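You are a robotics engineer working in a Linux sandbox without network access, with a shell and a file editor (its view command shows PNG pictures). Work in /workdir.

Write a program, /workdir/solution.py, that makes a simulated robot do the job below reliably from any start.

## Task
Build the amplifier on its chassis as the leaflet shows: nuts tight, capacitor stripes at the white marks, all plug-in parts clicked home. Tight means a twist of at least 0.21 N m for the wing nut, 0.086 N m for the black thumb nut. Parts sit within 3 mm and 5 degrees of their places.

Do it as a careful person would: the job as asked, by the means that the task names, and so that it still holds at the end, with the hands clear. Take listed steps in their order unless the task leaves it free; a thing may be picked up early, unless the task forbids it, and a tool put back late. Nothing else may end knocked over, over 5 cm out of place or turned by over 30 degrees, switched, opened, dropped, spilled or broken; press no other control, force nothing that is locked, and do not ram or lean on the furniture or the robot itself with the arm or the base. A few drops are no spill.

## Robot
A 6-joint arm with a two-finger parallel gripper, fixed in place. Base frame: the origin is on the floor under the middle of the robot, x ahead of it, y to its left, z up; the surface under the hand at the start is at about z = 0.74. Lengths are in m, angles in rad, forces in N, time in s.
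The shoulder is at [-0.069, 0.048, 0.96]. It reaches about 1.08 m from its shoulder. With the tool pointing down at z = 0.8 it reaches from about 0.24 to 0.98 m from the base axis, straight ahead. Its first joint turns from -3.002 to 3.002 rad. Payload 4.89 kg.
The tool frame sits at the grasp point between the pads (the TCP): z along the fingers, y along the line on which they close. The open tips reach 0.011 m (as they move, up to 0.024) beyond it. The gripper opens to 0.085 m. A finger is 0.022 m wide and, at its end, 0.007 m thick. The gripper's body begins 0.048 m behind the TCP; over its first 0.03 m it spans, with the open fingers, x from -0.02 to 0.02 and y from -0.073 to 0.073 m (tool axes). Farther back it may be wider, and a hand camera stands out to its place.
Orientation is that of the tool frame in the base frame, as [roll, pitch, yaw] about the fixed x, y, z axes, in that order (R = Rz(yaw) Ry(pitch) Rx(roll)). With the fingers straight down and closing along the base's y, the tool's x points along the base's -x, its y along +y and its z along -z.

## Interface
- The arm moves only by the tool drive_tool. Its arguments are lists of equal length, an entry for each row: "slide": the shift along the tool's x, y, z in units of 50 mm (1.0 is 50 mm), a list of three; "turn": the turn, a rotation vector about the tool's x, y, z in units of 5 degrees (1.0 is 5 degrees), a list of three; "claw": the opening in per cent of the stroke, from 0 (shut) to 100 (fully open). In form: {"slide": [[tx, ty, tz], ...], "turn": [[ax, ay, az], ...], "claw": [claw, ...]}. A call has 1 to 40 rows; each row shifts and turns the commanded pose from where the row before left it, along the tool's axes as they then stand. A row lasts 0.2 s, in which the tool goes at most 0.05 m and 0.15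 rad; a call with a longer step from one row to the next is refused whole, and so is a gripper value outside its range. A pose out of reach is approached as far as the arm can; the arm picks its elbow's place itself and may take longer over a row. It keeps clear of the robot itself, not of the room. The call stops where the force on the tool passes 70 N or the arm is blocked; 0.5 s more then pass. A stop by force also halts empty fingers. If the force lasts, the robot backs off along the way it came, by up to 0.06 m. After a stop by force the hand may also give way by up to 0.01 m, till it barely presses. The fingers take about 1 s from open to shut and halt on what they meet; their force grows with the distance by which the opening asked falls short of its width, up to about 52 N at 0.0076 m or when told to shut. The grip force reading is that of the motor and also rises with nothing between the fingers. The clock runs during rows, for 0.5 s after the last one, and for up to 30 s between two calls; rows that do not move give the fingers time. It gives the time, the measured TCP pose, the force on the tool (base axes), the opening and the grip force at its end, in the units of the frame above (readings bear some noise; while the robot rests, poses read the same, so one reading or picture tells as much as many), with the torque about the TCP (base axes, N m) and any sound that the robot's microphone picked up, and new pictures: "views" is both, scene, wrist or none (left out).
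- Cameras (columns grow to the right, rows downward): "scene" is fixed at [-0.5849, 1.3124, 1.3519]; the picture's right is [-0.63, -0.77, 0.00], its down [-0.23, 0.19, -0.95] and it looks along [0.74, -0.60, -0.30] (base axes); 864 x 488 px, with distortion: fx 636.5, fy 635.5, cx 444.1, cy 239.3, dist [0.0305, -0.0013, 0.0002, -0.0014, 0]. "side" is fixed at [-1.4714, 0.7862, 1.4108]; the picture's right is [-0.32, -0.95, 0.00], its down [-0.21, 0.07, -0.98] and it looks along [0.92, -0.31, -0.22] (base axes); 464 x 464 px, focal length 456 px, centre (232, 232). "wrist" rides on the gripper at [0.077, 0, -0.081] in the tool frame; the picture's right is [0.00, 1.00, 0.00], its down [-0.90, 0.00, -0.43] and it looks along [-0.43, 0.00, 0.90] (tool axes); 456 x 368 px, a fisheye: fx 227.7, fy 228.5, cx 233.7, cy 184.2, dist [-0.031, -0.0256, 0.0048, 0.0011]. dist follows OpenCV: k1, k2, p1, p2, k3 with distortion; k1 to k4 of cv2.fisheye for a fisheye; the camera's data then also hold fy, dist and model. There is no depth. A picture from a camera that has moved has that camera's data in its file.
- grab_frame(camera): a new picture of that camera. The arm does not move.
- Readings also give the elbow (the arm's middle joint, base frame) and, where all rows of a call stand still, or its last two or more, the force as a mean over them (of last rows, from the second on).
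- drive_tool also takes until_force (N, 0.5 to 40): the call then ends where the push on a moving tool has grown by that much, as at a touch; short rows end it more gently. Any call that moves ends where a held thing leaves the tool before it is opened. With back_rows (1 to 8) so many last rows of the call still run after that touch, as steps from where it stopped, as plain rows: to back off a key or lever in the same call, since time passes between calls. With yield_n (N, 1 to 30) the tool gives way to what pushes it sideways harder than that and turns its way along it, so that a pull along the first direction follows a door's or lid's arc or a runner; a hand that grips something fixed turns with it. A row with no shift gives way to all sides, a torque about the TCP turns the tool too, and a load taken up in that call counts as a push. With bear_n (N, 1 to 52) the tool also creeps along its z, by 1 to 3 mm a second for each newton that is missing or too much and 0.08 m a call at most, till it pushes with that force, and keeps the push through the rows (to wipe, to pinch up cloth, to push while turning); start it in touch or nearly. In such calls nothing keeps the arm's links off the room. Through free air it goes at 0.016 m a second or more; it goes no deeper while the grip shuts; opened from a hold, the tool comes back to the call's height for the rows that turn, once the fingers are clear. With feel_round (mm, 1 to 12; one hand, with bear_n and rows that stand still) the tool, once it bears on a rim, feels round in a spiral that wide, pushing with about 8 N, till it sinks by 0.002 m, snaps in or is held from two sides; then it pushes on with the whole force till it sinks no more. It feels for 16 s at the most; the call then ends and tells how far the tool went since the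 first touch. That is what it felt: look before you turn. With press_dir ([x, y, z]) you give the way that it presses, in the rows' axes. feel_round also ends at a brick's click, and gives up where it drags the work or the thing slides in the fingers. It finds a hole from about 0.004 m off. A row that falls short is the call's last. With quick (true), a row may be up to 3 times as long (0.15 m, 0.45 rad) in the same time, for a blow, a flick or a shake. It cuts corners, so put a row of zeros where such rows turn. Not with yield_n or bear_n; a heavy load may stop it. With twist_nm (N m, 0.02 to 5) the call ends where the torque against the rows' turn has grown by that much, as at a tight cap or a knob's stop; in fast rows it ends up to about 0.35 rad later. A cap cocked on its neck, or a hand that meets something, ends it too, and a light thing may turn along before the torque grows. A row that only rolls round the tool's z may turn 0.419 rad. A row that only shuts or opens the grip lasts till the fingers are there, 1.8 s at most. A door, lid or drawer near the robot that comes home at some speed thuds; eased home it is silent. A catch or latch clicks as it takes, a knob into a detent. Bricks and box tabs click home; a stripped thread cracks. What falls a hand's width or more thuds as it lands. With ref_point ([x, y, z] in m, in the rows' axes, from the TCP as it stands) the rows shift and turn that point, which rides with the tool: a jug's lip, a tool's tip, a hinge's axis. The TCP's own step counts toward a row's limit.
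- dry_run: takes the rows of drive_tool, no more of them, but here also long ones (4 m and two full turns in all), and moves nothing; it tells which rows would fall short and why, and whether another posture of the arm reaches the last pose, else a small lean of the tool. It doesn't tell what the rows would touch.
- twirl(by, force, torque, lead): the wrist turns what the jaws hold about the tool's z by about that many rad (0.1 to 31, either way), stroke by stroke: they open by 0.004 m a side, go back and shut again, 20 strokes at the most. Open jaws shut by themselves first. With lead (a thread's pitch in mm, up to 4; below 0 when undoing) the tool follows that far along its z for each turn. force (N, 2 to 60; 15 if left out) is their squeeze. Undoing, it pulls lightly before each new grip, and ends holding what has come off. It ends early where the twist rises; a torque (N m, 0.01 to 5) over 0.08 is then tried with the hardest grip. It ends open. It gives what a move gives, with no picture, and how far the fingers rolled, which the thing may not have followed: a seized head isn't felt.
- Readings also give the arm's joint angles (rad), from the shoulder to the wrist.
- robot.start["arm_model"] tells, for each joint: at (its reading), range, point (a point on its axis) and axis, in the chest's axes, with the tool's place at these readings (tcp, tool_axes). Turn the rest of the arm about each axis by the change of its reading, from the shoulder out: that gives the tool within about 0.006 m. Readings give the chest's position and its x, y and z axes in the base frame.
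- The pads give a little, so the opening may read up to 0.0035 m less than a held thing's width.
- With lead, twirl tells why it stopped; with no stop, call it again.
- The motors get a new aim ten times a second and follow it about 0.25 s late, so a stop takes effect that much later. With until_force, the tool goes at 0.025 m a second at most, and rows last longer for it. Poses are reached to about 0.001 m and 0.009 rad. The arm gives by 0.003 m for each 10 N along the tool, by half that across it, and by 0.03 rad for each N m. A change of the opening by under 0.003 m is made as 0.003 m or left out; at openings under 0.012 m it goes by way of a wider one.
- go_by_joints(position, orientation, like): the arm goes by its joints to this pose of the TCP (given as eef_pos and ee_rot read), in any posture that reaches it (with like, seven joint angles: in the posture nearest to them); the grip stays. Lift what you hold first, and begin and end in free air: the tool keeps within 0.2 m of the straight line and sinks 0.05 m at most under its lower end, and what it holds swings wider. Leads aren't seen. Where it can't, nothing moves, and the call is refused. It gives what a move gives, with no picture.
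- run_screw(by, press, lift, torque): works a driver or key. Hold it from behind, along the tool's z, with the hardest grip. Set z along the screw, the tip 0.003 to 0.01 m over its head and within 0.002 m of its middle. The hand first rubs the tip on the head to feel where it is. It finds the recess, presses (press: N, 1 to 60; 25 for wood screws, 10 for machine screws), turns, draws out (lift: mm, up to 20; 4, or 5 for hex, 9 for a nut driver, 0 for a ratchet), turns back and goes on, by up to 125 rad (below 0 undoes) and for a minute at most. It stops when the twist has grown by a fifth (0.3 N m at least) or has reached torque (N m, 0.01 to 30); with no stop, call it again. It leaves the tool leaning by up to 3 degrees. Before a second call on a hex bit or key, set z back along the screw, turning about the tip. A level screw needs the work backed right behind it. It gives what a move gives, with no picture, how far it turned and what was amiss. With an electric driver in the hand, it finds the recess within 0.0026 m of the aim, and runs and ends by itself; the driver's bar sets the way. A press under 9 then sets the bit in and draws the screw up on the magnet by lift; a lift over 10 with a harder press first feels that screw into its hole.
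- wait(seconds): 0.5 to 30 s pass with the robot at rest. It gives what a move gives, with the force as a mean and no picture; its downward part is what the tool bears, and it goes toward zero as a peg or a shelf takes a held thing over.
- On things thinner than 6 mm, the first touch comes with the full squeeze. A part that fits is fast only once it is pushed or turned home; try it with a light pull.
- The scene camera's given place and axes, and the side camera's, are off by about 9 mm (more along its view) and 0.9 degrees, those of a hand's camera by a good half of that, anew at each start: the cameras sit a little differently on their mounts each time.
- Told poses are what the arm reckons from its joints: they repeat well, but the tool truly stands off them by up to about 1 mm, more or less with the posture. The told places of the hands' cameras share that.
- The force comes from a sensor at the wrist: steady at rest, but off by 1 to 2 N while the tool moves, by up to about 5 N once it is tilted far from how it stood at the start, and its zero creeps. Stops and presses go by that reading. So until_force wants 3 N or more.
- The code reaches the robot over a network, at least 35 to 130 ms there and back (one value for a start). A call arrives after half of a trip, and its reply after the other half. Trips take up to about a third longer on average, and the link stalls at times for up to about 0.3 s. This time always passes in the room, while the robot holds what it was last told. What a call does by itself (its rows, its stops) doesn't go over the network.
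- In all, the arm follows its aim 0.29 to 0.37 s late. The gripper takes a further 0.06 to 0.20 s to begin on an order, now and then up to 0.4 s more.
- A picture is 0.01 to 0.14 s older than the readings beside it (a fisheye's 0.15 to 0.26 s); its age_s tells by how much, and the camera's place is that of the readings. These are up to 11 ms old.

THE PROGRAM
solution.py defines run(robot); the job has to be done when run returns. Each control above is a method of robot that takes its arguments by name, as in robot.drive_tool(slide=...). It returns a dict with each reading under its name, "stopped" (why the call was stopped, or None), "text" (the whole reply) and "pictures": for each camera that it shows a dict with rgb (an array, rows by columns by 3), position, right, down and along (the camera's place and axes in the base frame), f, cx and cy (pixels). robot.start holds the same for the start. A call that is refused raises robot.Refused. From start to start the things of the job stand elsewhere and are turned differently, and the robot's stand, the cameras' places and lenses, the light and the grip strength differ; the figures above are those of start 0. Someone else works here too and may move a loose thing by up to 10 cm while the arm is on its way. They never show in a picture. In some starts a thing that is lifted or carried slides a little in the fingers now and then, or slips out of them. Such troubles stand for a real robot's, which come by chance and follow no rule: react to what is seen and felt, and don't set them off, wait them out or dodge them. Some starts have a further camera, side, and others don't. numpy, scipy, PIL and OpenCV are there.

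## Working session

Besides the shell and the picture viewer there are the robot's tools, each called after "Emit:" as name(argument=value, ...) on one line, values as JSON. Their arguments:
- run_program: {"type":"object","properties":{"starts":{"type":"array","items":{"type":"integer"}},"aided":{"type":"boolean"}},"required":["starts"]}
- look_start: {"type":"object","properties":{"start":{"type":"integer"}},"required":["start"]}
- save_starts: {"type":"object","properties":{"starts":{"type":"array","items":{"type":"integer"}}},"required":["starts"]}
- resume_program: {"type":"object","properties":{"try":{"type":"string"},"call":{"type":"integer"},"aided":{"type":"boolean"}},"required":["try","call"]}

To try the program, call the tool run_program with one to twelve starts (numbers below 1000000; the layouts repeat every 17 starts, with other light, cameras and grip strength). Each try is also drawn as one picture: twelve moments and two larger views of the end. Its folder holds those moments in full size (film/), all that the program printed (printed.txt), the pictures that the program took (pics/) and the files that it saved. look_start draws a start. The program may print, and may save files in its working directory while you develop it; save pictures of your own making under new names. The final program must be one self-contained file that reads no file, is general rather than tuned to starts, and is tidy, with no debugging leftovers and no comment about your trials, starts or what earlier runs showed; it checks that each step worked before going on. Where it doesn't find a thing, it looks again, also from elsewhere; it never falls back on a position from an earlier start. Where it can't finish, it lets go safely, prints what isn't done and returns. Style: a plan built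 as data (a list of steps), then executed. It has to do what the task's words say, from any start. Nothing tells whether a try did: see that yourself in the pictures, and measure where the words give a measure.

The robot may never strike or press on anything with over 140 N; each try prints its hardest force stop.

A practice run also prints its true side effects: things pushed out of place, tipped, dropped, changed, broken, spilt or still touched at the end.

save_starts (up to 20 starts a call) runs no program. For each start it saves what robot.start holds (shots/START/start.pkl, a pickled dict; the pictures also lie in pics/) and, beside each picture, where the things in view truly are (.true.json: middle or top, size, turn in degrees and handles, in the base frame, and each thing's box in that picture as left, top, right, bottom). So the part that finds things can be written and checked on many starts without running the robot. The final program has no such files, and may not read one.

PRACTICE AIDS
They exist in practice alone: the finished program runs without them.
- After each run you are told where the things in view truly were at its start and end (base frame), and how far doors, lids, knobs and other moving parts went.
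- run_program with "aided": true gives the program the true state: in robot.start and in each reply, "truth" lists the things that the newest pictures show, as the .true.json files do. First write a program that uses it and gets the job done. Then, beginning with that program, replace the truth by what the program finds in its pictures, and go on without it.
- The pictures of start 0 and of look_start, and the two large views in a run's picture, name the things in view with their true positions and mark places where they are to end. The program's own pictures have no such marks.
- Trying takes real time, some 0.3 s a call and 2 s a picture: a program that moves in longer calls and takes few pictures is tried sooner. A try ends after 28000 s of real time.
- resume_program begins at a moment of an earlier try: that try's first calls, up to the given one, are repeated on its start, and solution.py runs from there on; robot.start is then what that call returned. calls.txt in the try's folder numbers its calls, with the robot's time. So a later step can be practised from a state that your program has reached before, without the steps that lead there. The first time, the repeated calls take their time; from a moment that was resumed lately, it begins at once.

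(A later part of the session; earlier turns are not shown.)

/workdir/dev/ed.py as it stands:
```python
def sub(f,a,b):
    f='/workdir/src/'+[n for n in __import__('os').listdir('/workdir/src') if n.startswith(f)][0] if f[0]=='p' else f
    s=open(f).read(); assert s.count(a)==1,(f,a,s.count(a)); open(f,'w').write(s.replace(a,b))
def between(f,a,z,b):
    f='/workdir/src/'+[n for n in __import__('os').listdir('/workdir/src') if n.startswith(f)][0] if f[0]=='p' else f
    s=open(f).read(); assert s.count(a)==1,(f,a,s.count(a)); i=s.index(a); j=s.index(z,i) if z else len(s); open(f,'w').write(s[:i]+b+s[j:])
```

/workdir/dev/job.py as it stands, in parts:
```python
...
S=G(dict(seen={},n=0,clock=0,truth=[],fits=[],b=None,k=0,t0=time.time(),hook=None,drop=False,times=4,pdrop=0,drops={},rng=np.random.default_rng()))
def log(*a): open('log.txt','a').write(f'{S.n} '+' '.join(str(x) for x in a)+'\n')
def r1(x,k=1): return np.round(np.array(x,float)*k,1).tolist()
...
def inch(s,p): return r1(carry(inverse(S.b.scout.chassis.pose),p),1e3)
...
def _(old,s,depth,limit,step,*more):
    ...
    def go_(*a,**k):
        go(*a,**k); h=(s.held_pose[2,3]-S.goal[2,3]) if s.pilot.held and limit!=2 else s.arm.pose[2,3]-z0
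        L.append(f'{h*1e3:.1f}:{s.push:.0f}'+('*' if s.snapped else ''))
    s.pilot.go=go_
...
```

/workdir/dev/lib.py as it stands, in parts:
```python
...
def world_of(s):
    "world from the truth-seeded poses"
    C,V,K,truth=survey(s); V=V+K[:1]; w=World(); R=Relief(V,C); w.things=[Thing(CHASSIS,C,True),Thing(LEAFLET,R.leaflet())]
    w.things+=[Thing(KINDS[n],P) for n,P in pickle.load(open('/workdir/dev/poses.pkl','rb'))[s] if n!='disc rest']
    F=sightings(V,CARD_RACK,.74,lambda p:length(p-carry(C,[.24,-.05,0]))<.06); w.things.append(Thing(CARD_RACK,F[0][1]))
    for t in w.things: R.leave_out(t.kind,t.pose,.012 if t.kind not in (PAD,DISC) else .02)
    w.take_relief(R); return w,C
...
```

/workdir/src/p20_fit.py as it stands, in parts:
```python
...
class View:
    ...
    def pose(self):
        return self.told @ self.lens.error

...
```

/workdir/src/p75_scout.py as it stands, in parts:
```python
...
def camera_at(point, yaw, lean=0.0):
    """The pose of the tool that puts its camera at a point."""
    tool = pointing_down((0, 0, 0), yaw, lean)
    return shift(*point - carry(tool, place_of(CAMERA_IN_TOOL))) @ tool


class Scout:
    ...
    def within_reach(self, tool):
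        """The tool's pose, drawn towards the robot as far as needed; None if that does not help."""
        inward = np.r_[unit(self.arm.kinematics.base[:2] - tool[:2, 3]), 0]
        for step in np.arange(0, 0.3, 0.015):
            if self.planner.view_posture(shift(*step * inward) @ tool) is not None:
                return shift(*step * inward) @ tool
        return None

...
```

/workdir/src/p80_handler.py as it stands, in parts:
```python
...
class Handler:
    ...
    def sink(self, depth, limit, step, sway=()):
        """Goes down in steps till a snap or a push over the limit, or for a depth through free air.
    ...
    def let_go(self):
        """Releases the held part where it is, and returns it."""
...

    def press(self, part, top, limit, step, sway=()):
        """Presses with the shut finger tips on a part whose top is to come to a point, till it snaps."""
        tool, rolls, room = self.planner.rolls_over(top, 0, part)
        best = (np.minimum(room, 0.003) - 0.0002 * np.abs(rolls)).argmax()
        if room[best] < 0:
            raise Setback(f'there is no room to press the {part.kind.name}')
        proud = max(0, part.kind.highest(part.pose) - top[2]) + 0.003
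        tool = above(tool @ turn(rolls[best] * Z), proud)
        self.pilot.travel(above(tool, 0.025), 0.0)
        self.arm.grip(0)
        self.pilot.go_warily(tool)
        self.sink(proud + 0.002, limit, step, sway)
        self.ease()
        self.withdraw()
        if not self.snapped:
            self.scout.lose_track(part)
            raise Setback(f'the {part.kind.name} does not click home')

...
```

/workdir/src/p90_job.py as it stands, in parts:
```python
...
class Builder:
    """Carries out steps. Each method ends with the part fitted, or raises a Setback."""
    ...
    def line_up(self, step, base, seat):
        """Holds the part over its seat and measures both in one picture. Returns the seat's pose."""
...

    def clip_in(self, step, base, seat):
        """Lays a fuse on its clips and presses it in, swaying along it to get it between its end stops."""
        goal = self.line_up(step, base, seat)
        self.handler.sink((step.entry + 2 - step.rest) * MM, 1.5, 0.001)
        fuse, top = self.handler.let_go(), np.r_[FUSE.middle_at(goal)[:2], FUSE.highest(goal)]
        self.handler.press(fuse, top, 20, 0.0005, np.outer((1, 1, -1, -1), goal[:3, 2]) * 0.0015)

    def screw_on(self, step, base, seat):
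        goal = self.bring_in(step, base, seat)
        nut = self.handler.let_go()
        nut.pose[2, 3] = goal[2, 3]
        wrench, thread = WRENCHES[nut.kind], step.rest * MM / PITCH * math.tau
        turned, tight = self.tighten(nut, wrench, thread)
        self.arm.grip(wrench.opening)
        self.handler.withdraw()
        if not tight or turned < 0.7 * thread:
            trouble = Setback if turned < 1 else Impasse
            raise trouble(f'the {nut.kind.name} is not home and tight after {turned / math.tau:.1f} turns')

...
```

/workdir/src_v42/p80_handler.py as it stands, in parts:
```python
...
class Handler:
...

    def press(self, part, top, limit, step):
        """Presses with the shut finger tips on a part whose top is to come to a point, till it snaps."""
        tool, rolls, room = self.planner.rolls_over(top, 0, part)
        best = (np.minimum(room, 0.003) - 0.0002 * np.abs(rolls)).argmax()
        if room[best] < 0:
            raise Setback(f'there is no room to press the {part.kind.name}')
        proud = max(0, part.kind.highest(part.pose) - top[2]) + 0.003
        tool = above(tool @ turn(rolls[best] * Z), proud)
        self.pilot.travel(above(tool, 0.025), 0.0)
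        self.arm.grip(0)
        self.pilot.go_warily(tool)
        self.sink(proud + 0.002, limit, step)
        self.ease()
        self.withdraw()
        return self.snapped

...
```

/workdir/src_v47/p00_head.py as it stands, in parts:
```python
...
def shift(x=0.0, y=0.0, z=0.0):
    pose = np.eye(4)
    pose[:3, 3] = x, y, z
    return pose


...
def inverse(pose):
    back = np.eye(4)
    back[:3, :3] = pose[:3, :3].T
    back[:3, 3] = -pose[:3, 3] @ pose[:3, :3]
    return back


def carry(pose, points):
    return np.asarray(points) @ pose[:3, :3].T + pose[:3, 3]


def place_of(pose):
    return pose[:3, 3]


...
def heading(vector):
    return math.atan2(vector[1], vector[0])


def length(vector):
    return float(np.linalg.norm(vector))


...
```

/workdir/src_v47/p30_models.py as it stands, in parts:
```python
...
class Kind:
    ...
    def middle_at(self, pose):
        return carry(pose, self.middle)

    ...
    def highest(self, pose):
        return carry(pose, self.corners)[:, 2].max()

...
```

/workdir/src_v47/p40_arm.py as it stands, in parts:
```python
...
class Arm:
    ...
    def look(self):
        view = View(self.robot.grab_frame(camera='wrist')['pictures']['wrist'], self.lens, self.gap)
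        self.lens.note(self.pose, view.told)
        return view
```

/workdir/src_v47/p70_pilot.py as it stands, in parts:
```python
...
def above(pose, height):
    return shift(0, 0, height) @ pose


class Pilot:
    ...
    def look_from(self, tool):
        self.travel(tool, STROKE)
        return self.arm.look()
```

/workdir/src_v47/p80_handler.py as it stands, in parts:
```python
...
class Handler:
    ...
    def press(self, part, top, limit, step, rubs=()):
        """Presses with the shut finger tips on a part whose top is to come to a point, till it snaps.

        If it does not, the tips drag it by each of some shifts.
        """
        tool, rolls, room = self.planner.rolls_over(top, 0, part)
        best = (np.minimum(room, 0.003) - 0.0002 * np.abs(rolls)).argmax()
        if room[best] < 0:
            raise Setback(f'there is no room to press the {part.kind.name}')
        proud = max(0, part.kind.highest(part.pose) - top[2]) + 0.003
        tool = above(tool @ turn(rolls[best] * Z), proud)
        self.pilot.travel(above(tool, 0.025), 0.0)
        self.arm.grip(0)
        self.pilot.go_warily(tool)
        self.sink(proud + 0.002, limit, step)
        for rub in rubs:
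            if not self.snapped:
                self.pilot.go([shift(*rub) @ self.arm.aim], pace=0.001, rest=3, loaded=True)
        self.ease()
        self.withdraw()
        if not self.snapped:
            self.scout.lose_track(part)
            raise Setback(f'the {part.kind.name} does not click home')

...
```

```bash
cd /workdir; for s in 1 97 2 100; do echo "--- $s"; grep -v "stock\|hover\|enter" runs/052_start$s/log.txt | cut -c1-260 | awk 'NR==1 || $1>62'; done
```

```text
--- 1
0 OFFS [ 1.3 -0.9]
67   sink 8.8:0 7.3:0 4.7:-0 3.2:0 1.0:1 -0.1:1 -0.1:6 F [-3.3, 1.8, 5.5]
72 == back fuse clock 162 real 132
82  examine fuse->fuse merit 1.01 at [368.1, -96.8, 13.1] moved [-0.3, 0.5, -0.0] z [1.0, -0.0, 0.0]  | true amic fuse d[-0.6, -1.0, -0.7] tilt 14
82  take cost -0.33 lean 0/0 w32 tip [-1.0, 0.0, 16.0]
95   hold [-0.1, -0.4, -0.1] [0.0, -0.0, -0.1] 0.05 [0.9, -0.4, -1.5] [0.0, 0.0, -0.3] 0.00 | true amic fuse d[0.1, -0.7, -0.5] tilt 14
96   lined up: off [-0.5, -0.2] [2.5, 1.4, -6.0]
96   base [0.7, -0.2, -0.0] 0.60
99   sink 5.8:-0 4.7:2 F [-0.5, -0.6, 2.2]
102   PRESS
137   sink -4.4:3 -4.8:3 -4.9:3 -5.0:3 -5.0:5 -5.1:5 -5.2:8 -5.2:8 -5.3:10 -5.3:10 -5.4:10 -5.5:12 -5.5:13 -6.3:12 -6.3:15 -6.3:15 -6.4:17 -6.4:17 -6.4:18 -6.4:20 -6.4:20 -6.5:22 F [-5.6, -4.6, 22.3]
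141 !! Setback: the fuse does not click home.
142 == back fuse clock 303 real 231
148  examine fuse->fuse merit 0.70 at [-18.0, -17.6, 32.6] moved [1.1, 1.2, -4.3] z [-1.0, -0.0, -0.2]  | true amic fuse d[0.2, -1.3, -2.2] tilt 18
148  take cost 1.92 lean 11/0 w6 tip [1.0, 0.0, 12.0]
159   stop: stopped in row 8: the force on the tool changed by as much a [-0.9, -0.8, 3.1] 0.006
160   stop: stopped in row 3: the force on the tool changed by as much a [-0.6, -0.4, 2.1] 0.006
170  examine fuse->fuse merit 0.88 at [-31.6, -159.2, 3.1] moved [0.6, -14.6, -17.7] z [1.0, 0.0, 0.0]  | true amic fuse d[0.3, -1.7, -0.7] tilt 94
170  take cost -0.32 lean 0/0 w32 tip [-1.0, -0.0, 16.0]
174   stop: stopped in row 9: the force on the tool changed by as much a [0.8, -1.1, 1.6] 0.04
175   stop: stopped in row 3: the force on the tool changed by as much a [-0.1, -0.6, 2.3] 0.0396
175 !! Setback: the fingers met something over the fuse.
176 !! FAILED back fuse
176 == front fuse clock 384 real 279
187  examine fuse->fuse merit 0.88 at [-31.7, -159.3, 3.1] moved [-0.1, -0.0, -0.0] z [1.0, -0.0, 0.0]  | true amic fuse d[0.1, -1.6, -0.7] tilt 94
187  take cost -0.33 lean 0/0 w32 tip [-1.0, 0.0, 16.0]
191   stop: stopped in row 9: the force on the tool changed by as much a [-0.3, -1.0, 3.6] 0.0393
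192   stop: stopped in row 3: the force on the tool changed by as much a [0.6, -0.5, 0.4] 0.0393
192 !! Setback: the fingers met something over the fuse.
193 == front fuse clock 423 real 296
200  examine fuse->fuse merit 0.85 at [-31.6, -159.4, 3.1] moved [-0.0, -0.2, -0.0] z [1.0, -0.0, 0.0]  | true amic fuse d[0.1, -1.8, -0.7] tilt 94
200  take cost 0.32 lean 0/0 w32 tip [-1.0, 0.0, 16.0]
204   stop: stopped in row 9: the force on the tool changed by as much a [-0.5, -1.1, 3.6] 0.0393
205   stop: stopped in row 3: the force on the tool changed by as much a [0.8, -0.6, 1.0] 0.0393
205 !! Setback: the fingers met something over the fuse.
206 !! FAILED front fuse
--- 97
0 OFFS [-1.3  1.3]
67   sink 8.7:0 7.3:-0 5.0:0 2.9:0 1.1:0 0.1:3 0.1:7 F [-0.4, -0.4, 5.4]
72 == back fuse clock 166 real 138
82  examine fuse->fuse merit 0.80 at [462.8, -140.8, 13.1] moved [-0.9, 0.0, -0.0] z [1.0, -0.0, -0.0]  | true amic fuse d[1.3, -1.6, 0.4] tilt 14
82  take cost -0.33 lean 0/0 w32 tip [-1.0, 0.0, 16.0]
95   hold [0.6, -0.2, -0.1] [-0.0, -0.0, 0.0] 0.09 [2.2, -0.3, -2.4] [-0.0, -0.0, -0.0] 0.13 | true amic fuse d[0.8, -0.6, 1.1] tilt 15
96   lined up: off [0.3, 0.1] [3.8, 1.7, 5.0]
96   base [0.2, 0.4, 0.0] 0.69
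100   sink 5.5:0 4.9:1 4.8:3 F [-0.8, -0.9, 2.5]
103   PRESS
125   heard: snap
125   sink 0.0:-0 -1.0:-0 -1.0:-0 -2.0:0 -2.0:0 -3.0:-0 -3.0:-0 -3.9:0 -3.9:0 -3.9:3 -4.4:3 -4.9:3 -5.2:3 -5.6:3 -5.9:3 -6.2:5 -6.7:5 -7.4:3* F [0.4, -0.7, 2.9]
127   pressed None
127 == front fuse clock 266 real 200
137  examine fuse->fuse merit 0.75 at [475.2, -110.0, 13.1] moved [-0.2, 0.3, 0.0] z [1.0, -0.0, -0.0]  | true amic fuse d[1.1, -0.4, 0.4] tilt 15
137  take cost -0.33 lean 0/0 w32 tip [-1.0, 0.0, 16.0]
150   hold [0.8, -0.1, 0.0] [0.0, 0.0, -0.0] 0.41 [1.8, -0.2, -1.3] [-0.2, 0.0, 0.2] 0.35 | true amic fuse d[0.9, -0.2, 0.8] tilt 15
151   lined up: off [0.4, -0.4] [-2.7, 1.6, -1.0]
151   base [0.2, 0.5, 0.0] 0.67
155   sink 5.6:-0 5.1:1 5.1:3 F [-0.6, -1.1, 2.6]
158   PRESS
192   sink -4.6:0 -4.6:0 -4.9:2 -5.8:3 -6.2:3 -6.2:3 -6.4:5 -6.5:5 -6.5:6 -6.7:8 -6.7:8 -6.9:11 -7.0:11 -7.0:11 -7.6:11 -7.7:14 -7.7:14 -7.8:16 -7.8:16 -7.8:19 -7.8:19 -7.8:21 F [-4.5, -2.8, 21.2]
196 !! Setback: the fuse does not click home.
197 == front fuse clock 397 real 287
203  examine fuse->fuse merit 0.78 at [-15.3, -41.3, 35.0] moved [1.6, -2.0, -2.3] z [-0.9, 0.0, 0.3]  | true amic fuse d[2.8, -1.9, 1.3] tilt 16
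203  take cost 1.57 lean 20/0 w6 tip [-1.0, 0.0, 16.0]
217   sink -0.7:1 -0.8:3 F [-0.6, -0.6, 3.0]
226  examine fuse->fuse merit 1.12 at [-210.0, -137.8, 3.1] moved [2.6, 2.5, -3.7] z [1.0, -0.0, 0.0]  | true amic fuse d[1.3, -0.2, 0.4] tilt 15
226  take cost -0.31 lean 0/0 w32 tip [-1.0, 0.0, 16.0]
239   hold [1.6, -0.2, -0.0] [0.0, -0.0, -0.1] 0.31 [2.8, -0.3, -1.9] [-0.4, 0.1, 0.5] 0.34 | true amic fuse d[0.7, -1.0, 1.5] tilt 15
240   lined up: off [0.5, -0.4] [-3.4, -1.7, -3.0]
240   base [-0.5, -0.8, 0.0] 0.68
243   sink 5.8:1 5.3:2 F [-1.6, -3.0, 2.4]
246   PRESS
281   sink -5.1:0 -5.6:2 -5.8:0 -5.8:2 -6.0:3 -6.4:3 -6.5:5 -6.5:5 -6.6:8 -6.8:8 -6.8:8 -6.9:11 -6.9:11 -7.8:11 -7.8:11 -7.8:14 -7.8:14 -7.9:16 -7.9:16 -7.9:19 -7.9:19 -8.0:21 F [-4.6, -2.8, 21.2]
285 !! Setback: the fuse does not click home.
286 !! FAILED front fuse
--- 2
0 OFFS [ 1.3 -0.9]
68   sink 9.4:0 6.9:0 5.1:0 2.7:0 0.8:0 0.1:1 0.0:7 F [-0.9, -2.1, 4.0]
72 == back fuse clock 174 real 141
82  examine fuse->fuse merit 0.79 at [497.6, -51.5, 13.1] moved [-0.9, 0.7, -0.0] z [1.0, 0.0, -0.0]  | true amic fuse d[-0.1, 0.3, -0.0] tilt 14
82  take cost -0.32 lean 0/0 w32 tip [-1.0, -0.0, 16.0]
96   hold [0.7, 0.2, 0.0] [0.0, -0.0, -0.0] 0.12 [0.9, 0.2, -0.3] [0.3, 0.0, -0.3] 0.12 | true amic fuse d[0.2, 0.0, 0.2] tilt 15
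97   lined up: off [-0.5, -0.2] [2.1, 3.5, 2.0]
97   base [0.0, 0.7, 0.0] 0.49
101   sink 5.5:0 5.1:1 4.8:2 F [-0.3, -0.2, 2.6]
104   PRESS
139   sink -4.0:3 -4.4:3 -4.8:3 -5.1:3 -5.2:6 -5.2:5 -5.4:8 -5.5:8 -5.5:8 -5.6:10 -5.6:10 -6.3:10 -6.4:10 -6.6:13 -6.6:13 -6.6:15 -6.6:15 -6.7:18 -6.7:17 -6.7:20 -6.7:20 -6.8:22 F [-5.2, -1.9, 22.7]
144 !! Setback: the fuse does not click home.
145 == back fuse clock 317 real 245
151  examine fuse->fuse merit 0.55 at [-17.4, -19.0, 38.3] moved [1.0, -0.0, 1.2] z [1.0, -0.0, -0.1]  | true amic fuse d[0.7, -0.3, 4.2] tilt 16
151  take cost 1.54 lean 9/0 w6 tip [-1.0, 0.0, 16.0]
159 !! Setback: the fuse does not come up in the fingers.
160 !! FAILED back fuse
160 == front fuse clock 352 real 263
170  examine fuse->fuse merit 0.57 at [-16.6, -11.5, 13.1] moved [5.6, 4.7, -25.2] z [1.0, 0.0, 0.0]  | true amic fuse d[6.6, 4.4, -21.0] tilt 16
176  examine fuse->fuse merit 0.64 at [487.9, -20.3, 13.1] moved [0.1, 0.0, 0.0] z [1.0, -0.0, -0.0]  | true amic fuse d[0.7, 0.0, -0.0] tilt 15
176  take cost -0.33 lean 0/0 w32 tip [-1.0, 0.0, 16.0]
189   hold [1.3, 0.3, 0.0] [-0.0, 0.0, 0.0] 0.24 [1.5, 0.2, -0.2] [0.0, 0.0, 0.1] 0.24 | true amic fuse d[0.3, -0.5, 0.4] tilt 15
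190   lined up: off [0.2, 0.0] [3.8, 3.6, 0.0]
190   base [0.8, 0.3, 0.0] 0.46
194   sink 5.6:-0 5.3:1 5.1:3 F [-1.9, -3.3, 3.6]
197   PRESS
224   heard: snap
224   sink -1.4:0 -1.4:0 -2.2:0 -2.2:-0 -3.1:0 -3.1:0 -3.9:0 -3.9:0 -4.1:2 -4.7:3 -4.9:3 -5.1:3 -5.4:3 -5.7:5 -5.8:6 -5.9:6 -6.1:8 -6.1:8 -6.5:8 -6.6:11 -6.6:11 -8.6:8* F [-1.3, 0.0, 8.8]
227   pressed None
--- 100
0 OFFS [ 1.3 -0.9]
67   sink 8.9:0 7.5:-0 4.7:-0 3.3:-1 1.0:-0 -0.0:1 -0.1:6 F [-1.0, -0.4, 4.3]
72 == back fuse clock 166 real 136
82  examine fuse->fuse merit 0.76 at [496.8, 34.8, 13.1] moved [-0.3, 0.6, -0.0] z [1.0, -0.0, -0.0]  | true amic fuse d[-0.4, 0.4, 0.3] tilt 14
82  take cost -0.32 lean 0/0 w32 tip [-1.0, 0.0, 16.0]
95   hold [0.5, 0.1, -0.1] [-0.0, 0.0, 0.1] 0.18 [1.9, 0.2, -1.9] [0.0, -0.0, 0.1] 0.17 | true amic fuse d[-0.7, -0.7, -0.2] tilt 14
96   lined up: off [-0.4, 0.5] [-3.2, 3.7, 2.0]
96   base [0.4, -0.0, -0.0] 0.65
100   sink 5.8:-0 4.8:0 4.4:2 F [-0.0, -0.1, 2.2]
103   PRESS
138   sink -4.8:-0 -4.8:2 -5.3:2 -5.5:3 -5.6:5 -5.6:5 -5.7:5 -5.7:8 -5.7:8 -5.9:10 -5.9:10 -6.7:10 -6.7:10 -6.8:13 -6.8:13 -6.8:15 -6.8:15 -6.9:17 -6.9:17 -6.9:20 -6.9:20 -7.0:22 F [-4.0, -2.0, 22.9]
143 !! Setback: the fuse does not click home.
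144 == back fuse clock 305 real 236
150  examine fuse->fuse merit 1.00 at [-18.3, -18.1, 33.3] moved [0.0, 0.7, -3.3] z [1.0, 0.0, -0.1]  | true amic fuse d[-0.4, 0.4, -0.5] tilt 16
150  take cost 1.90 lean 9/15 w6 tip [-1.6, -0.0, 23.8]
166   sink -0.7:-0 -1.7:-0 -2.1:2 -2.6:4 F [0.8, 0.4, 4.5]
175  examine fuse->fuse merit 1.15 at [-201.5, -152.8, 3.1] moved [0.3, 0.3, -2.4] z [1.0, 0.0, 0.0]  | true amic fuse d[-0.3, -0.8, 0.3] tilt 15
175  take cost -0.31 lean 0/0 w32 tip [-1.0, -0.0, 16.0]
188   hold [0.2, 0.2, -0.1] [-0.0, 0.0, 0.0] -0.09 [1.7, 0.2, -1.9] [0.0, 0.0, -0.1] 0.03 | true amic fuse d[-0.8, 0.0, -0.1] tilt 15
189   lined up: off [0.3, -0.2] [-3.4, 3.6, 0.0]
189   base [-0.3, 0.4, -0.0] 0.64
193   sink 5.8:-0 5.1:1 4.7:2 F [-0.6, 0.8, 2.2]
196   PRESS
230   sink -4.0:0 -4.3:2 -4.7:3 -5.0:3 -5.1:3 -5.2:4 -5.1:6 -5.2:6 -5.6:8 -5.6:8 -5.9:8 -5.9:11 -6.0:11 -6.5:11 -6.5:11 -6.5:13 -6.5:13 -6.6:16 -6.6:16 -6.6:18 -6.6:18 -6.7:21 F [-3.7, -1.6, 20.4]
234 !! Setback: the fuse does not click home.
235 !! FAILED back fuse
235 == front fuse clock 488 real 343
245  examine fuse->fuse merit 0.42 at [-16.0, -10.9, 13.1] moved [6.8, 4.7, -23.8] z [1.0, 0.0, 0.0] DOUBT | true amic fuse d[6.4, 4.3, -20.7] tilt 16
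251  examine fuse->fuse merit 0.85 at [483.1, 63.2, 13.1] moved [0.4, -0.4, 0.0] z [1.0, -0.0, -0.0]  | true amic fuse d[-0.6, 0.3, 0.3] tilt 15
251  take cost -0.33 lean 0/0 w32 tip [-1.0, 0.0, 16.0]
264   hold [0.7, 0.1, 0.0] [0.0, 0.0, 0.0] 0.19 [2.0, 0.1, -1.9] [-0.1, 0.0, 0.1] 0.25 | true amic fuse d[-0.0, -0.0, 0.2] tilt 15
265   lined up: off [-0.4, -0.6] [-0.9, -0.6, 0.0]
265   base [0.6, 0.4, -0.0] 0.58
268   sink 5.4:0 4.9:2 F [-1.9, -2.5, 1.8]
271   PRESS
305   sink -4.5:1 -4.5:1 -4.6:2 -5.0:3 -5.5:3 -5.8:5 -6.0:5 -6.0:5 -5.8:7 -5.8:8 -6.1:8 -6.2:10 -6.2:10 -6.3:13 -6.6:13 -7.5:14 -7.5:14 -7.5:17 -7.5:17 -7.6:19 -7.6:19 -7.6:22 F [-4.4, -2.4, 21.9]
309 !! Setback: the fuse does not click home.
310 == front fuse clock 646 real 449
316  examine fuse->fuse merit 0.90 at [-20.8, -41.0, 33.4] moved [0.1, 0.9, -3.7] z [1.0, -0.0, 0.1]  | true amic fuse d[-0.6, 0.4, -0.4] tilt 16
316  take cost 1.92 lean 10/15 w6 tip [1.6, -0.0, 8.2]
334   sink -1.1:0 -1.9:-0 -3.3:-0 -4.1:0 -4.7:1 -4.7:3 F [-0.3, 0.4, 3.2]
343  examine fuse->fuse merit 1.07 at [-190.8, -150.6, 2.4] moved [0.3, 0.3, -0.7] z [1.0, -0.0, 0.0]  | true amic fuse d[-0.1, -0.4, -0.4] tilt 15
343  take cost -0.25 lean 1/0 w32 tip [-1.0, 0.0, 16.0]
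356   hold [-0.3, 0.1, -0.1] [0.0, -0.0, -0.0] -0.02 [0.9, 0.1, -1.5] [0.0, -0.0, -0.0] 0.01 | true amic fuse d[0.4, 0.3, -0.9] tilt 15
356   base [2.5, -3.1, -0.0] -0.14
356 !! Setback: the main board is not where it was.
365   sink -0.9:0 -1.9:0 -2.9:1 -3.8:-0 -4.1:2 F [-0.2, 0.1, 1.8]
368 !! FAILED front fuse
```

```bash
cd /workdir; cat > /tmp/e2.py <<'EOF'
import sys; sys.path.insert(0,'/workdir/dev')
from ed import *
between('p90',"    def clip_in(self","    def screw_on(",'''    def clip_in(self, step, base, seat):
        """Pushes a fuse into its clips, swaying along it so that it gets between their end stops."""
        goal, handler = self.line_up(step, base, seat), self.handler
        handler.sink((step.entry + 3) * MM, 18, 0.001, np.outer((1, 1, -1, -1), goal[:3, 2]) * 0.0015)
        fuse = handler.let_go()
        if not handler.snapped:
            handler.press(fuse, np.r_[FUSE.middle_at(goal)[:2], FUSE.highest(goal)], 20, 0.001)

''')
sub('p80',"def press(self, part, top, limit, step, sway=()):","def press(self, part, top, limit, step):")
sub('p80',"self.sink(proud + 0.002, limit, step, sway)","self.sink(proud + 0.002, limit, step)")
sub('/workdir/dev/job.py',"""+('*' if s.snapped else ''))""","""+('*' if s.snapped else '')+(f"({s.arm.force@S.goal[:3,2]:.0f})" if more else ''))""")
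EOF
python /tmp/e2.py
cat > solution.py <<'EOF'
import sys; sys.path.insert(0,'/workdir/dev')
import job
from job import *
def run(robot):
    offs=[1.0,-1.3]
    for s,o in zip(PLAN[7:9],offs): s.seat=shift(o*MM,0,0)@s.seat
    log('OFFS',offs); S.times=1
    job.run(robot,state='/workdir/runs/050_start100/st0785.pkl',upto=9)
    b=S.b; v=b.pilot.look_from(b.scout.within_reach(camera_at(carry(b.scout.chassis.pose,(-.02,-.09,.15)),heading(b.scout.chassis.pose[:3,1])))); cv2.imwrite('final.png',v.raw[...,::-1])
    log([(u['name'],inch(0,np.array(u['centre'])),u['tilt']) for u in S.truth if 'fuse' in u['name'] or 'main' in u['name'] or 'chassis' in u['name']])
EOF
grep -n "== back fuse" runs/050_start100/log.txt | head -2
```

```text
79:785 == back fuse clock 1422 real 1806
90:846 == back fuse clock 1532 real 1958
```

Emit:
resume_program(try="050_start100", call=785, aided=true)

```text
start 100: the program ran to its end; ended at 1682 s after 136 calls; force stops 0; side effects: none; picture: runs/053_start100/film.png
truly, at the start (base frame, m): rubber pad middle [0.185, 0.609, 0.762], turned -41.0 degrees; ring transformer middle [0.261, 0.787, 0.755], turned 78.0 degrees; clamp disc middle [0.242, 0.673, 0.762], turned -41.0 degrees; green main board middle [0.862, 0.278, 0.753], turned 36.0 degrees; wing nut middle [0.413, 0.607, 0.746], turned 8.0 degrees; black thumb nut middle [0.13, 0.555, 0.748], turned -15.0 degrees; black thumb nut middle [0.157, 0.713, 0.748], turned -172.0 degrees; yellow fuse cover middle [0.686, 0.186, 0.749], turned -51.0 degrees; blue relay middle [0.059, 0.477, 0.746], turned 30.0 degrees; striped capacitor middle [0.38, 0.13, 0.752], turned 136.0 degrees; striped capacitor middle [0.588, 0.054, 0.752], turned 65.0 degrees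; red amplifier card middle [0.597, 0.44, 0.747], turned -85.0 degrees; red amplifier card middle [0.723, 0.386, 0.747], turned -145.0 degrees; blue control board middle [0.535, 0.482, 0.755], turned 144.0 degrees; grey ribbed knob middle [0.5, 0.12, 0.748], turned 61.0 degrees; grey ribbed knob middle [0.612, 0.317, 0.748], turned -100.0 degrees
truly, at the end (base frame, m): rubber pad middle [0.333, 0.5, 0.75], turned -14.0 degrees; ring transformer middle [0.333, 0.5, 0.767], turned 62.0 degrees; clamp disc middle [0.332, 0.5, 0.784], turned -58.0 degrees; green main board middle [0.449, 0.383, 0.773], turned -45.0 degrees; wing nut middle [0.333, 0.5, 0.794], turned 88.0 degrees; black thumb nut middle [0.424, 0.494, 0.772], turned -19.0 degrees; black thumb nut middle [0.474, 0.272, 0.772], turned -24.0 degrees; white ceramic fuse middle [0.39, 0.416, 0.774], turned -45.0 degrees; white ceramic fuse middle [0.373, 0.402, 0.774], turned -45.0 degrees; yellow fuse cover middle [0.686, 0.186, 0.749], turned -51.0 degrees; blue relay middle [0.059, 0.477, 0.746], turned 30.0 degrees; striped capacitor middle [0.38, 0.13, 0.752], turned 136.0 degrees; striped capacitor middle [0.588, 0.054, 0.752], turned 65.0 degrees; red amplifier card middle [0.597, 0.44, 0.747], turned -85.0 degrees; red amplifier card middle [0.723, 0.386, 0.747], turned -145.0 degrees; blue control board middle [0.535, 0.482, 0.755], turned 144.0 degrees
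847 the fuse does not click home.
848 FAILED back fuse
917 the fuse does not click home.
918 FAILED front fuse
```

```bash
cd /workdir; cut -c1-330 runs/053_start100/log.txt; python - <<'EOF'
import cv2
a=cv2.imread('/workdir/runs/053_start100/final.png'); cv2.imwrite('/workdir/pics/f1.png',cv2.resize(a[30:260,100:380],None,fx=4,fy=4,interpolation=cv2.INTER_CUBIC))
EOF
```

```text
0 OFFS [1.0, -1.3]
785 == back fuse clock 0 real 1205
795  examine fuse->fuse merit 0.71 at [496.4, 34.5, 13.1] moved [0.1, 0.4, -0.0] z [1.0, 0.0, -0.0]  | true amic fuse d[-0.6, 0.4, 0.3] tilt 14
795  take cost -0.32 lean 0/0 w32 tip [-1.0, -0.0, 16.0]
804    hover [0.2, -0.1, -0.0] 0.17 last 0.30 gap 0.0318 F [-0.9, 0.8, -0.9]
808   hold [0.4, 0.1, -0.1] [0.0, -0.0, -0.0] 0.17 [1.5, 0.1, -1.6] [-0.0, -0.0, 0.0] 0.25 | true amic fuse d[-0.5, -0.5, 1.0] tilt 14
809   lined up: off [-0.5, -0.1] [-0.3, 3.5, -2.0]
809   base [-0.5, -0.9, -0.0] 0.65
822   sink 5.7:-0(1) 4.9:0(1) 4.5:2(2) 3.7:3(2) 3.6:5(2) 3.5:8(2) 3.4:10(2) 3.0:13(2) 2.6:13(2) 2.5:15(2) 1.8:16(3) 1.7:18(3) F [-4.9, -1.2, 17.5]
827   PRESS
843   sink -1.2:1 -2.1:0 -3.1:0 -3.6:1 -3.8:5 -3.8:8 -3.8:8 -3.9:10 -4.4:12 -4.4:15 -4.5:18 -4.5:20 F [-4.6, -2.2, 19.8]
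847 !! Setback: the fuse does not click home.
848 !! FAILED back fuse
848 == front fuse clock 1538 real 1352
858  enter 3 views fuse [] 0s
858  examine fuse->fuse merit 0.41 at [-16.7, -11.2, 13.1] moved [6.8, 4.6, -20.9] z [1.0, 0.0, 0.0] DOUBT | true amic fuse d[6.1, 4.4, -20.7] tilt 16
864  examine fuse->fuse merit 0.83 at [482.5, 65.8, 13.1] moved [-0.3, 0.5, -0.0] z [1.0, -0.0, 0.0]  | true amic fuse d[-0.3, 0.5, 0.3] tilt 15
864  take cost -0.32 lean 0/0 w32 tip [-1.0, 0.0, 16.0]
873    hover [0.1, -0.0, -0.0] 0.27 last 0.36 gap 0.0318 F [-0.2, 1.1, -0.7]
877   hold [0.5, 0.1, -0.0] [-0.0, -0.0, 0.1] 0.16 [1.3, 0.1, -1.1] [-0.2, -0.0, 0.2] 0.18 | true amic fuse d[-0.8, -0.5, 0.4] tilt 15
878   lined up: off [0.3, -0.0] [-2.5, 3.8, 0.0]
878   base [0.2, -0.1, -0.0] 0.61
892   sink 5.3:0(1) 4.9:1(1) 4.8:2(1) 3.9:3(1) 3.8:6(1) 3.4:8(1) 3.2:11(1) 2.9:13(1) 2.7:13(1) 2.0:15(1) 1.9:18(2) 1.9:18(2) 1.9:20(2) F [-5.4, -2.0, 19.8]
897   PRESS
913   sink -1.0:0 -2.1:0 -2.9:1 -3.4:1 -3.6:5 -3.7:8 -3.7:8 -3.7:11 -3.9:13 -4.5:14 -4.6:18 -4.7:21 F [-4.9, -2.2, 20.1]
917 !! Setback: the fuse does not click home.
918 !! FAILED front fuse
921 [('green main board', [47.0, 0.1, 32.8], 0), ('white ceramic fuse', [-18.0, -18.5, 33.8], 16), ('white ceramic fuse', [-20.0, -40.4, 33.8], 17), ('yellow fuse cover', [353.8, 29.5, 8.8], 0)]
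```

View /workdir/pics/f1.png

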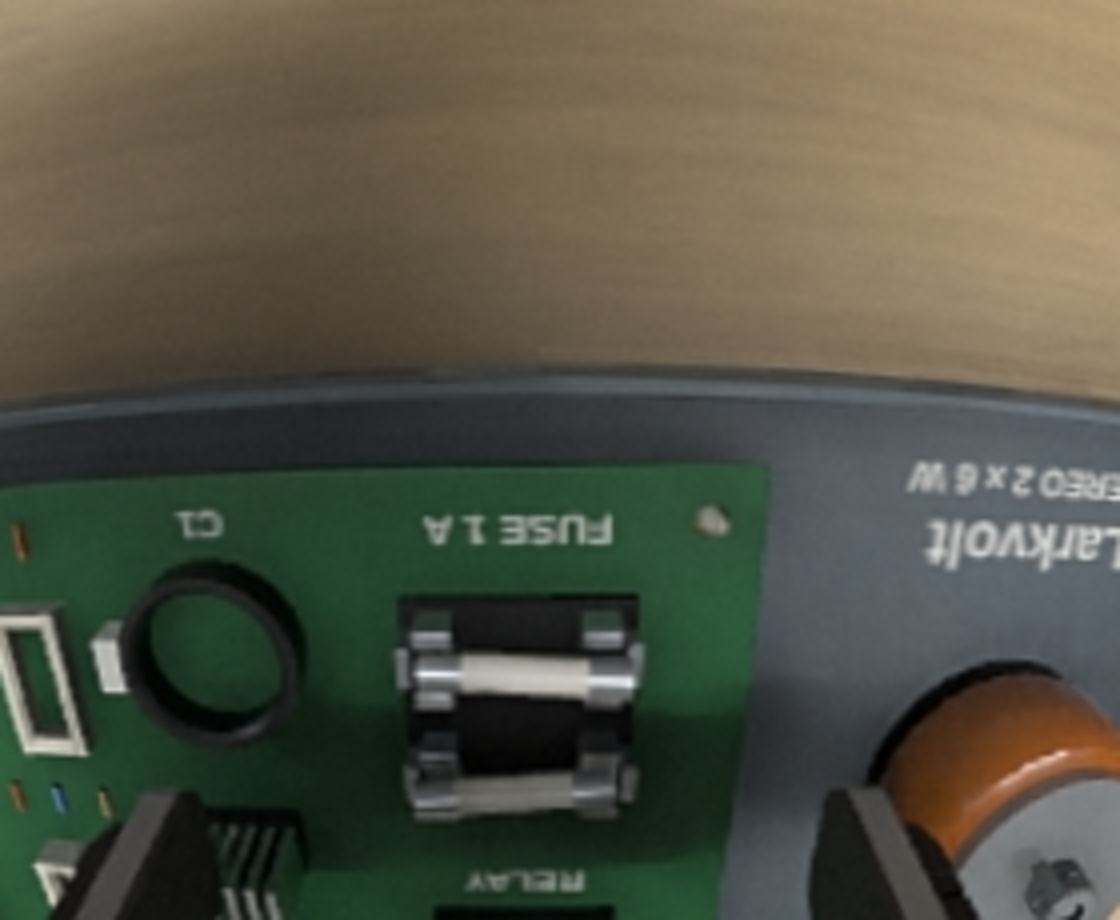

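```bash
cd /workdir; sed -n '809,822p' runs/053_start100/calls.txt | cut -c1-100 | head -5; tail -n +25 runs/053_start100/calls.txt | head -3; cat > solution.py <<'EOF'
import sys; sys.path.insert(0,'/workdir/dev')
import job
from job import *
def clip_in(s,step,base,seat):
    goal,h=s.line_up(step,base,seat),s.handler
    ax=goal[:3,2]*np.sign(goal[:3,2]@base.pose[:3,0])
    def rep(tag):
        s.arm.look(); u=min((u for u in S.truth if 'ceramic' in u['name']),key=lambda u:length(np.array(u['centre'])-FUSE.middle_at(goal)))
        log(tag,'aim',r1((place_of(s.arm.aim@inverse(s.pilot.hold))-place_of(goal))@base.pose[:3,:3],1e3),'at',r1((place_of(h.held_pose)-place_of(goal))@base.pose[:3,:3],1e3),'F',r1(s.arm.force@base.pose[:3,:3]),'true',r1(carry(inverse(base.pose),np.array(u['centre'])),1e3),u['tilt'],'gap',s.arm.gap,s.arm.heard)
    rep('start')
    h.sink(.007,4,.001); rep('sunk')
    sg=-1 if 'back' in step.name else 1
    for d in [1,1,1,-1,-1,-1,-1,1,1]:
        s.pilot.go([shift(*sg*d*MM*ax)@s.arm.aim],rest=3,loaded=True); rep(f'{sg*d}')
    for _ in range(7):
        s.pilot.go([above(s.arm.aim,-.001)],rest=3,loaded=True); rep('down')
        if h.snapped: break
    h.let_go()
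Builder.clip_in=clip_in
def run(robot):
    offs=[1.0,-1.3]
    for s,o in zip(PLAN[7:9],offs): s.seat=shift(o*MM,0,0)@s.seat
    log('OFFS',offs); S.times=1
    job.run(robot,state='/workdir/runs/050_start100/st0785.pkl',upto=9)
    b=S.b; v=b.pilot.look_from(b.scout.within_reach(camera_at(carry(b.scout.chassis.pose,(-.02,-.03,.15)),heading(b.scout.chassis.pose[:3,1])))); cv2.imwrite('final.png',v.raw[...,::-1])
    log([(u['name'],inch(0,np.array(u['centre'])),u['tilt']) for u in S.truth if 'fuse' in u['name'] or 'main' in u['name'] or 'chassis' in u['name']])
EOF
```

```text
809 1470.1 s go_by_joints
810 1471.6 s drive_tool
811 1473.1 s drive_tool
812 1474.6 s drive_tool
813 1476.1 s drive_tool
25 47.2 s grab_frame
26 51.1 s drive_tool
27 51.2 s grab_frame
```

Emit:
resume_program(try="050_start100", call=785, aided=true)

```text
start 100: the program ran to its end; ended at 1599 s after 135 calls; force stops 0; side effects: none; picture: runs/054_start100/film.png
truly, at the start (base frame, m): rubber pad middle [0.185, 0.609, 0.762], turned -41.0 degrees; ring transformer middle [0.261, 0.787, 0.755], turned 78.0 degrees; clamp disc middle [0.242, 0.673, 0.762], turned -41.0 degrees; green main board middle [0.862, 0.278, 0.753], turned 36.0 degrees; wing nut middle [0.413, 0.607, 0.746], turned 8.0 degrees; black thumb nut middle [0.13, 0.555, 0.748], turned -15.0 degrees; black thumb nut middle [0.157, 0.713, 0.748], turned -172.0 degrees; yellow fuse cover middle [0.686, 0.186, 0.749], turned -51.0 degrees; blue relay middle [0.059, 0.477, 0.746], turned 30.0 degrees; striped capacitor middle [0.38, 0.13, 0.752], turned 136.0 degrees; striped capacitor middle [0.588, 0.054, 0.752], turned 65.0 degrees; red amplifier card middle [0.597, 0.44, 0.747],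 turned -85.0 degrees; red amplifier card middle [0.723, 0.386, 0.747], turned -145.0 degrees; blue control board middle [0.535, 0.482, 0.755], turned 144.0 degrees; grey ribbed knob middle [0.5, 0.12, 0.748], turned 61.0 degrees; grey ribbed knob middle [0.612, 0.317, 0.748], turned -100.0 degrees
truly, at the end (base frame, m): rubber pad middle [0.333, 0.5, 0.75], turned -14.0 degrees; ring transformer middle [0.333, 0.5, 0.767], turned 62.0 degrees; clamp disc middle [0.332, 0.5, 0.784], turned -58.0 degrees; green main board middle [0.449, 0.383, 0.773], turned -45.0 degrees; wing nut middle [0.333, 0.5, 0.794], turned 88.0 degrees; black thumb nut middle [0.424, 0.494, 0.772], turned -19.0 degrees; black thumb nut middle [0.474, 0.272, 0.772], turned -24.0 degrees; white ceramic fuse middle [0.389, 0.416, 0.773], turned -45.0 degrees; white ceramic fuse middle [0.373, 0.401, 0.774], turned -45.0 degrees; yellow fuse cover middle [0.686, 0.186, 0.749], turned -51.0 degrees; blue relay middle [0.059, 0.477, 0.746], turned 30.0 degrees; striped capacitor middle [0.38, 0.13, 0.752], turned 136.0 degrees; striped capacitor middle [0.588, 0.054, 0.752], turned 65.0 degrees; red amplifier card middle [0.597, 0.44, 0.747], turned -85.0 degrees; red amplifier card middle [0.723, 0.386, 0.747], turned -145.0 degrees; blue control board middle [0.535, 0.482, 0.755], turned 144.0 degrees
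```

```bash
cd /workdir; cut -c1-230 runs/054_start100/log.txt
```

```text
0 OFFS [1.0, -1.3]
785 == back fuse clock 0 real 1404
795  examine fuse->fuse merit 0.72 at [496.4, 34.4, 13.1] moved [-0.0, 0.4, -0.0] z [1.0, 0.0, -0.0]  | true amic fuse d[-0.7, 0.3, 0.3] tilt 14
795  take cost -0.32 lean 0/0 w32 tip [-1.0, -0.0, 16.0]
804    hover [0.2, -0.1, -0.0] 0.21 last 0.32 gap 0.0318 F [-0.2, 0.1, -1.1]
808   hold [0.5, 0.1, -0.0] [-0.0, 0.0, 0.0] 0.10 [1.4, 0.1, -1.4] [-0.1, 0.0, 0.2] 0.11 | true amic fuse d[-0.5, -0.2, 0.6] tilt 14
809   lined up: off [0.2, -0.3] [2.5, 3.6, -2.0]
809   base [-0.5, -0.8, -0.0] 0.63
810 start aim [0.0, -0.0, 6.5] at [0.2, -0.2, 6.6] F [-1.3, 0.5, -0.7] true [-64.7, -18.7, 18.8] 14 gap 0.0318 
815   sink 5.6:0 5.0:1 4.6:2 4.1:4 F [-3.0, -3.0, 3.5]
816 sunk aim [0.0, -0.0, 2.5] at [0.0, -0.6, 4.1] F [-0.0, -4.2, 3.5] true [-64.7, -18.7, 15.8] 14 gap 0.0318 
818 -1 aim [-1.0, -0.0, 2.5] at [-0.2, -0.5, 3.9] F [1.7, -3.5, 3.9] true [-64.7, -18.7, 15.8] 14 gap 0.0318 
820 -1 aim [-2.0, -0.0, 2.5] at [-0.2, -0.5, 3.9] F [1.9, -3.5, 3.9] true [-64.7, -18.7, 15.8] 14 gap 0.0318 
822 -1 aim [-3.0, -0.0, 2.5] at [-0.8, -0.7, 4.0] F [3.4, -1.8, 1.8] true [-65.5, -19.4, 15.8] 14 gap 0.0318 
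824 1 aim [-2.0, -0.0, 2.5] at [-0.8, -0.7, 4.0] F [2.2, -2.8, 2.0] true [-65.5, -19.4, 15.8] 14 gap 0.0318 
826 1 aim [-1.0, -0.0, 2.5] at [-0.8, -0.7, 3.9] F [-0.2, -3.9, 2.3] true [-65.5, -19.4, 15.8] 14 gap 0.0318 
828 1 aim [0.0, -0.0, 2.5] at [-0.8, -0.7, 3.8] F [-3.6, -2.1, 2.1] true [-65.5, -19.4, 15.8] 14 gap 0.0318 
830 1 aim [1.0, -0.0, 2.5] at [-0.5, -0.7, 3.7] F [-5.3, -2.9, 2.3] true [-65.5, -19.4, 15.8] 14 gap 0.0318 
832 -1 aim [0.0, -0.0, 2.5] at [-0.5, -0.7, 3.7] F [-3.6, -2.1, 2.2] true [-65.5, -19.4, 15.8] 14 gap 0.0318 
834 -1 aim [-1.0, -0.0, 2.5] at [-0.6, -0.7, 3.8] F [-0.3, -3.4, 2.5] true [-65.5, -19.4, 15.8] 14 gap 0.0318 
836 down aim [-1.0, -0.0, 1.5] at [-0.5, -0.7, 3.7] F [-0.3, -4.4, 5.1] true [-65.5, -19.4, 15.8] 14 gap 0.0318 
838 down aim [-1.0, -0.0, 0.5] at [-0.5, -0.7, 3.5] F [-0.4, -4.9, 6.9] true [-65.5, -19.4, 14.8] 14 gap 0.0318 
840 down aim [-1.0, 0.0, -0.5] at [-0.4, -0.6, 2.9] F [-0.5, -5.1, 8.7] true [-65.5, -19.4, 14.8] 14 gap 0.0318 
842 down aim [-1.0, 0.0, -1.5] at [-0.5, -0.5, 2.8] F [-0.5, -5.5, 10.0] true [-65.5, -19.4, 14.8] 14 gap 0.0318 
843   heard: snap
844 down aim [-1.0, 0.0, -2.5] at [-0.5, -0.6, 1.3] F [-0.8, -5.4, 9.1] true [-65.5, -19.4, 12.8] 14 gap 0.0318 snap
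849 == front fuse clock 1507 real 1525
859  examine fuse->fuse merit 0.72 at [482.5, 65.4, 13.1] moved [-0.2, 0.8, -0.0] z [1.0, -0.0, -0.0]  | true amic fuse d[-0.2, 0.9, 0.3] tilt 15
859  take cost -0.32 lean 0/0 w32 tip [-1.0, 0.0, 16.0]
868    hover [0.1, -0.2, -0.0] 0.14 last 0.20 gap 0.0318 F [-0.4, 0.5, -0.6]
872   hold [0.7, 0.1, -0.0] [0.0, -0.0, -0.1] 0.41 [1.4, 0.1, -0.8] [0.1, -0.0, -0.1] 0.40 | true amic fuse d[-0.9, 0.3, 0.5] tilt 15
873   lined up: off [0.1, -0.0] [0.5, -3.8, 0.0]
873   base [-0.0, -0.2, -0.0] 0.63
874 start aim [0.0, -0.0, 6.5] at [0.1, 0.0, 6.4] F [-1.2, 0.5, -0.5] true [-66.7, -40.4, 17.8] 15 gap 0.0318 snap
879   sink 5.2:-0 4.7:2 4.9:3 4.4:4 F [-0.6, 0.0, 4.1]
880 sunk aim [0.0, -0.0, 2.5] at [0.2, -0.5, 4.4] F [-0.4, -0.4, 4.1] true [-66.7, -40.4, 15.8] 15 gap 0.0318 
882 1 aim [1.0, -0.0, 2.5] at [0.5, -0.3, 4.2] F [-2.7, -1.4, 5.0] true [-66.7, -40.4, 15.8] 15 gap 0.0318 
884 1 aim [2.0, -0.0, 2.5] at [0.8, -0.3, 3.9] F [-4.6, -2.6, 5.0] true [-66.7, -40.4, 15.8] 15 gap 0.0318 
886 1 aim [3.0, -0.0, 2.5] at [1.0, -0.3, 3.8] F [-6.1, -0.1, 2.8] true [-66.0, -41.1, 15.8] 15 gap 0.0318 
888 -1 aim [2.0, -0.0, 2.5] at [1.0, -0.3, 3.9] F [-3.2, -0.9, 2.8] true [-66.0, -41.1, 15.8] 15 gap 0.0318 
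890 -1 aim [1.0, -0.0, 2.5] at [1.0, -0.3, 3.9] F [-1.0, -0.2, 2.7] true [-66.0, -41.1, 15.8] 15 gap 0.0318 
892 -1 aim [0.0, -0.0, 2.5] at [1.0, -0.3, 3.9] F [2.1, -1.6, 2.7] true [-66.7, -40.4, 15.8] 15 gap 0.0318 
894 -1 aim [-1.0, -0.0, 2.5] at [0.9, -0.3, 3.9] F [2.5, -1.8, 2.8] true [-66.7, -40.4, 15.8] 15 gap 0.0318 
896 1 aim [0.0, -0.0, 2.5] at [0.9, -0.3, 3.9] F [2.5, -1.8, 2.7] true [-66.7, -40.4, 15.8] 15 gap 0.0318 
898 1 aim [1.0, -0.0, 2.5] at [0.9, -0.3, 3.9] F [-1.0, -0.1, 2.6] true [-66.7, -40.4, 15.8] 15 gap 0.0318 
900 down aim [1.0, -0.0, 1.5] at [0.9, -0.3, 3.9] F [-1.0, -0.6, 5.2] true [-66.7, -40.4, 15.8] 15 gap 0.0318 
902 down aim [1.0, -0.0, 0.5] at [0.9, -0.3, 3.9] F [-0.9, -1.2, 7.7] true [-66.7, -40.4, 15.8] 15 gap 0.0318 
904 down aim [1.0, 0.0, -0.5] at [0.8, -0.5, 3.4] F [-0.9, -1.8, 9.8] true [-66.7, -40.4, 14.8] 15 gap 0.0318 
906 down aim [1.0, 0.0, -1.5] at [0.9, -0.6, 3.4] F [-0.7, -2.5, 12.9] true [-66.7, -40.4, 14.8] 15 gap 0.0318 
908 down aim [1.0, 0.0, -2.5] at [1.0, -0.5, 2.9] F [-0.6, -2.7, 14.2] true [-66.7, -40.4, 14.8] 15 gap 0.0318 
910 down aim [1.0, 0.0, -3.5] at [0.9, -0.4, 2.7] F [-0.7, -2.9, 14.9] true [-66.7, -40.4, 14.8] 15 gap 0.0318 
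912 down aim [1.0, 0.0, -4.5] at [0.9, -0.3, 1.2] F [0.1, -2.6, 14.3] true [-66.0, -41.1, 13.8] 15 gap 0.0318 
920 [('green main board', [47.2, 0.3, 32.8], 0), ('white ceramic fuse', [-18.4, -19.2, 32.8], 14), ('white ceramic fuse', [-19.0, -41.1, 33.8], 15), ('yellow fuse cover', [353.9, 30.4, 8.8], 0)]
```

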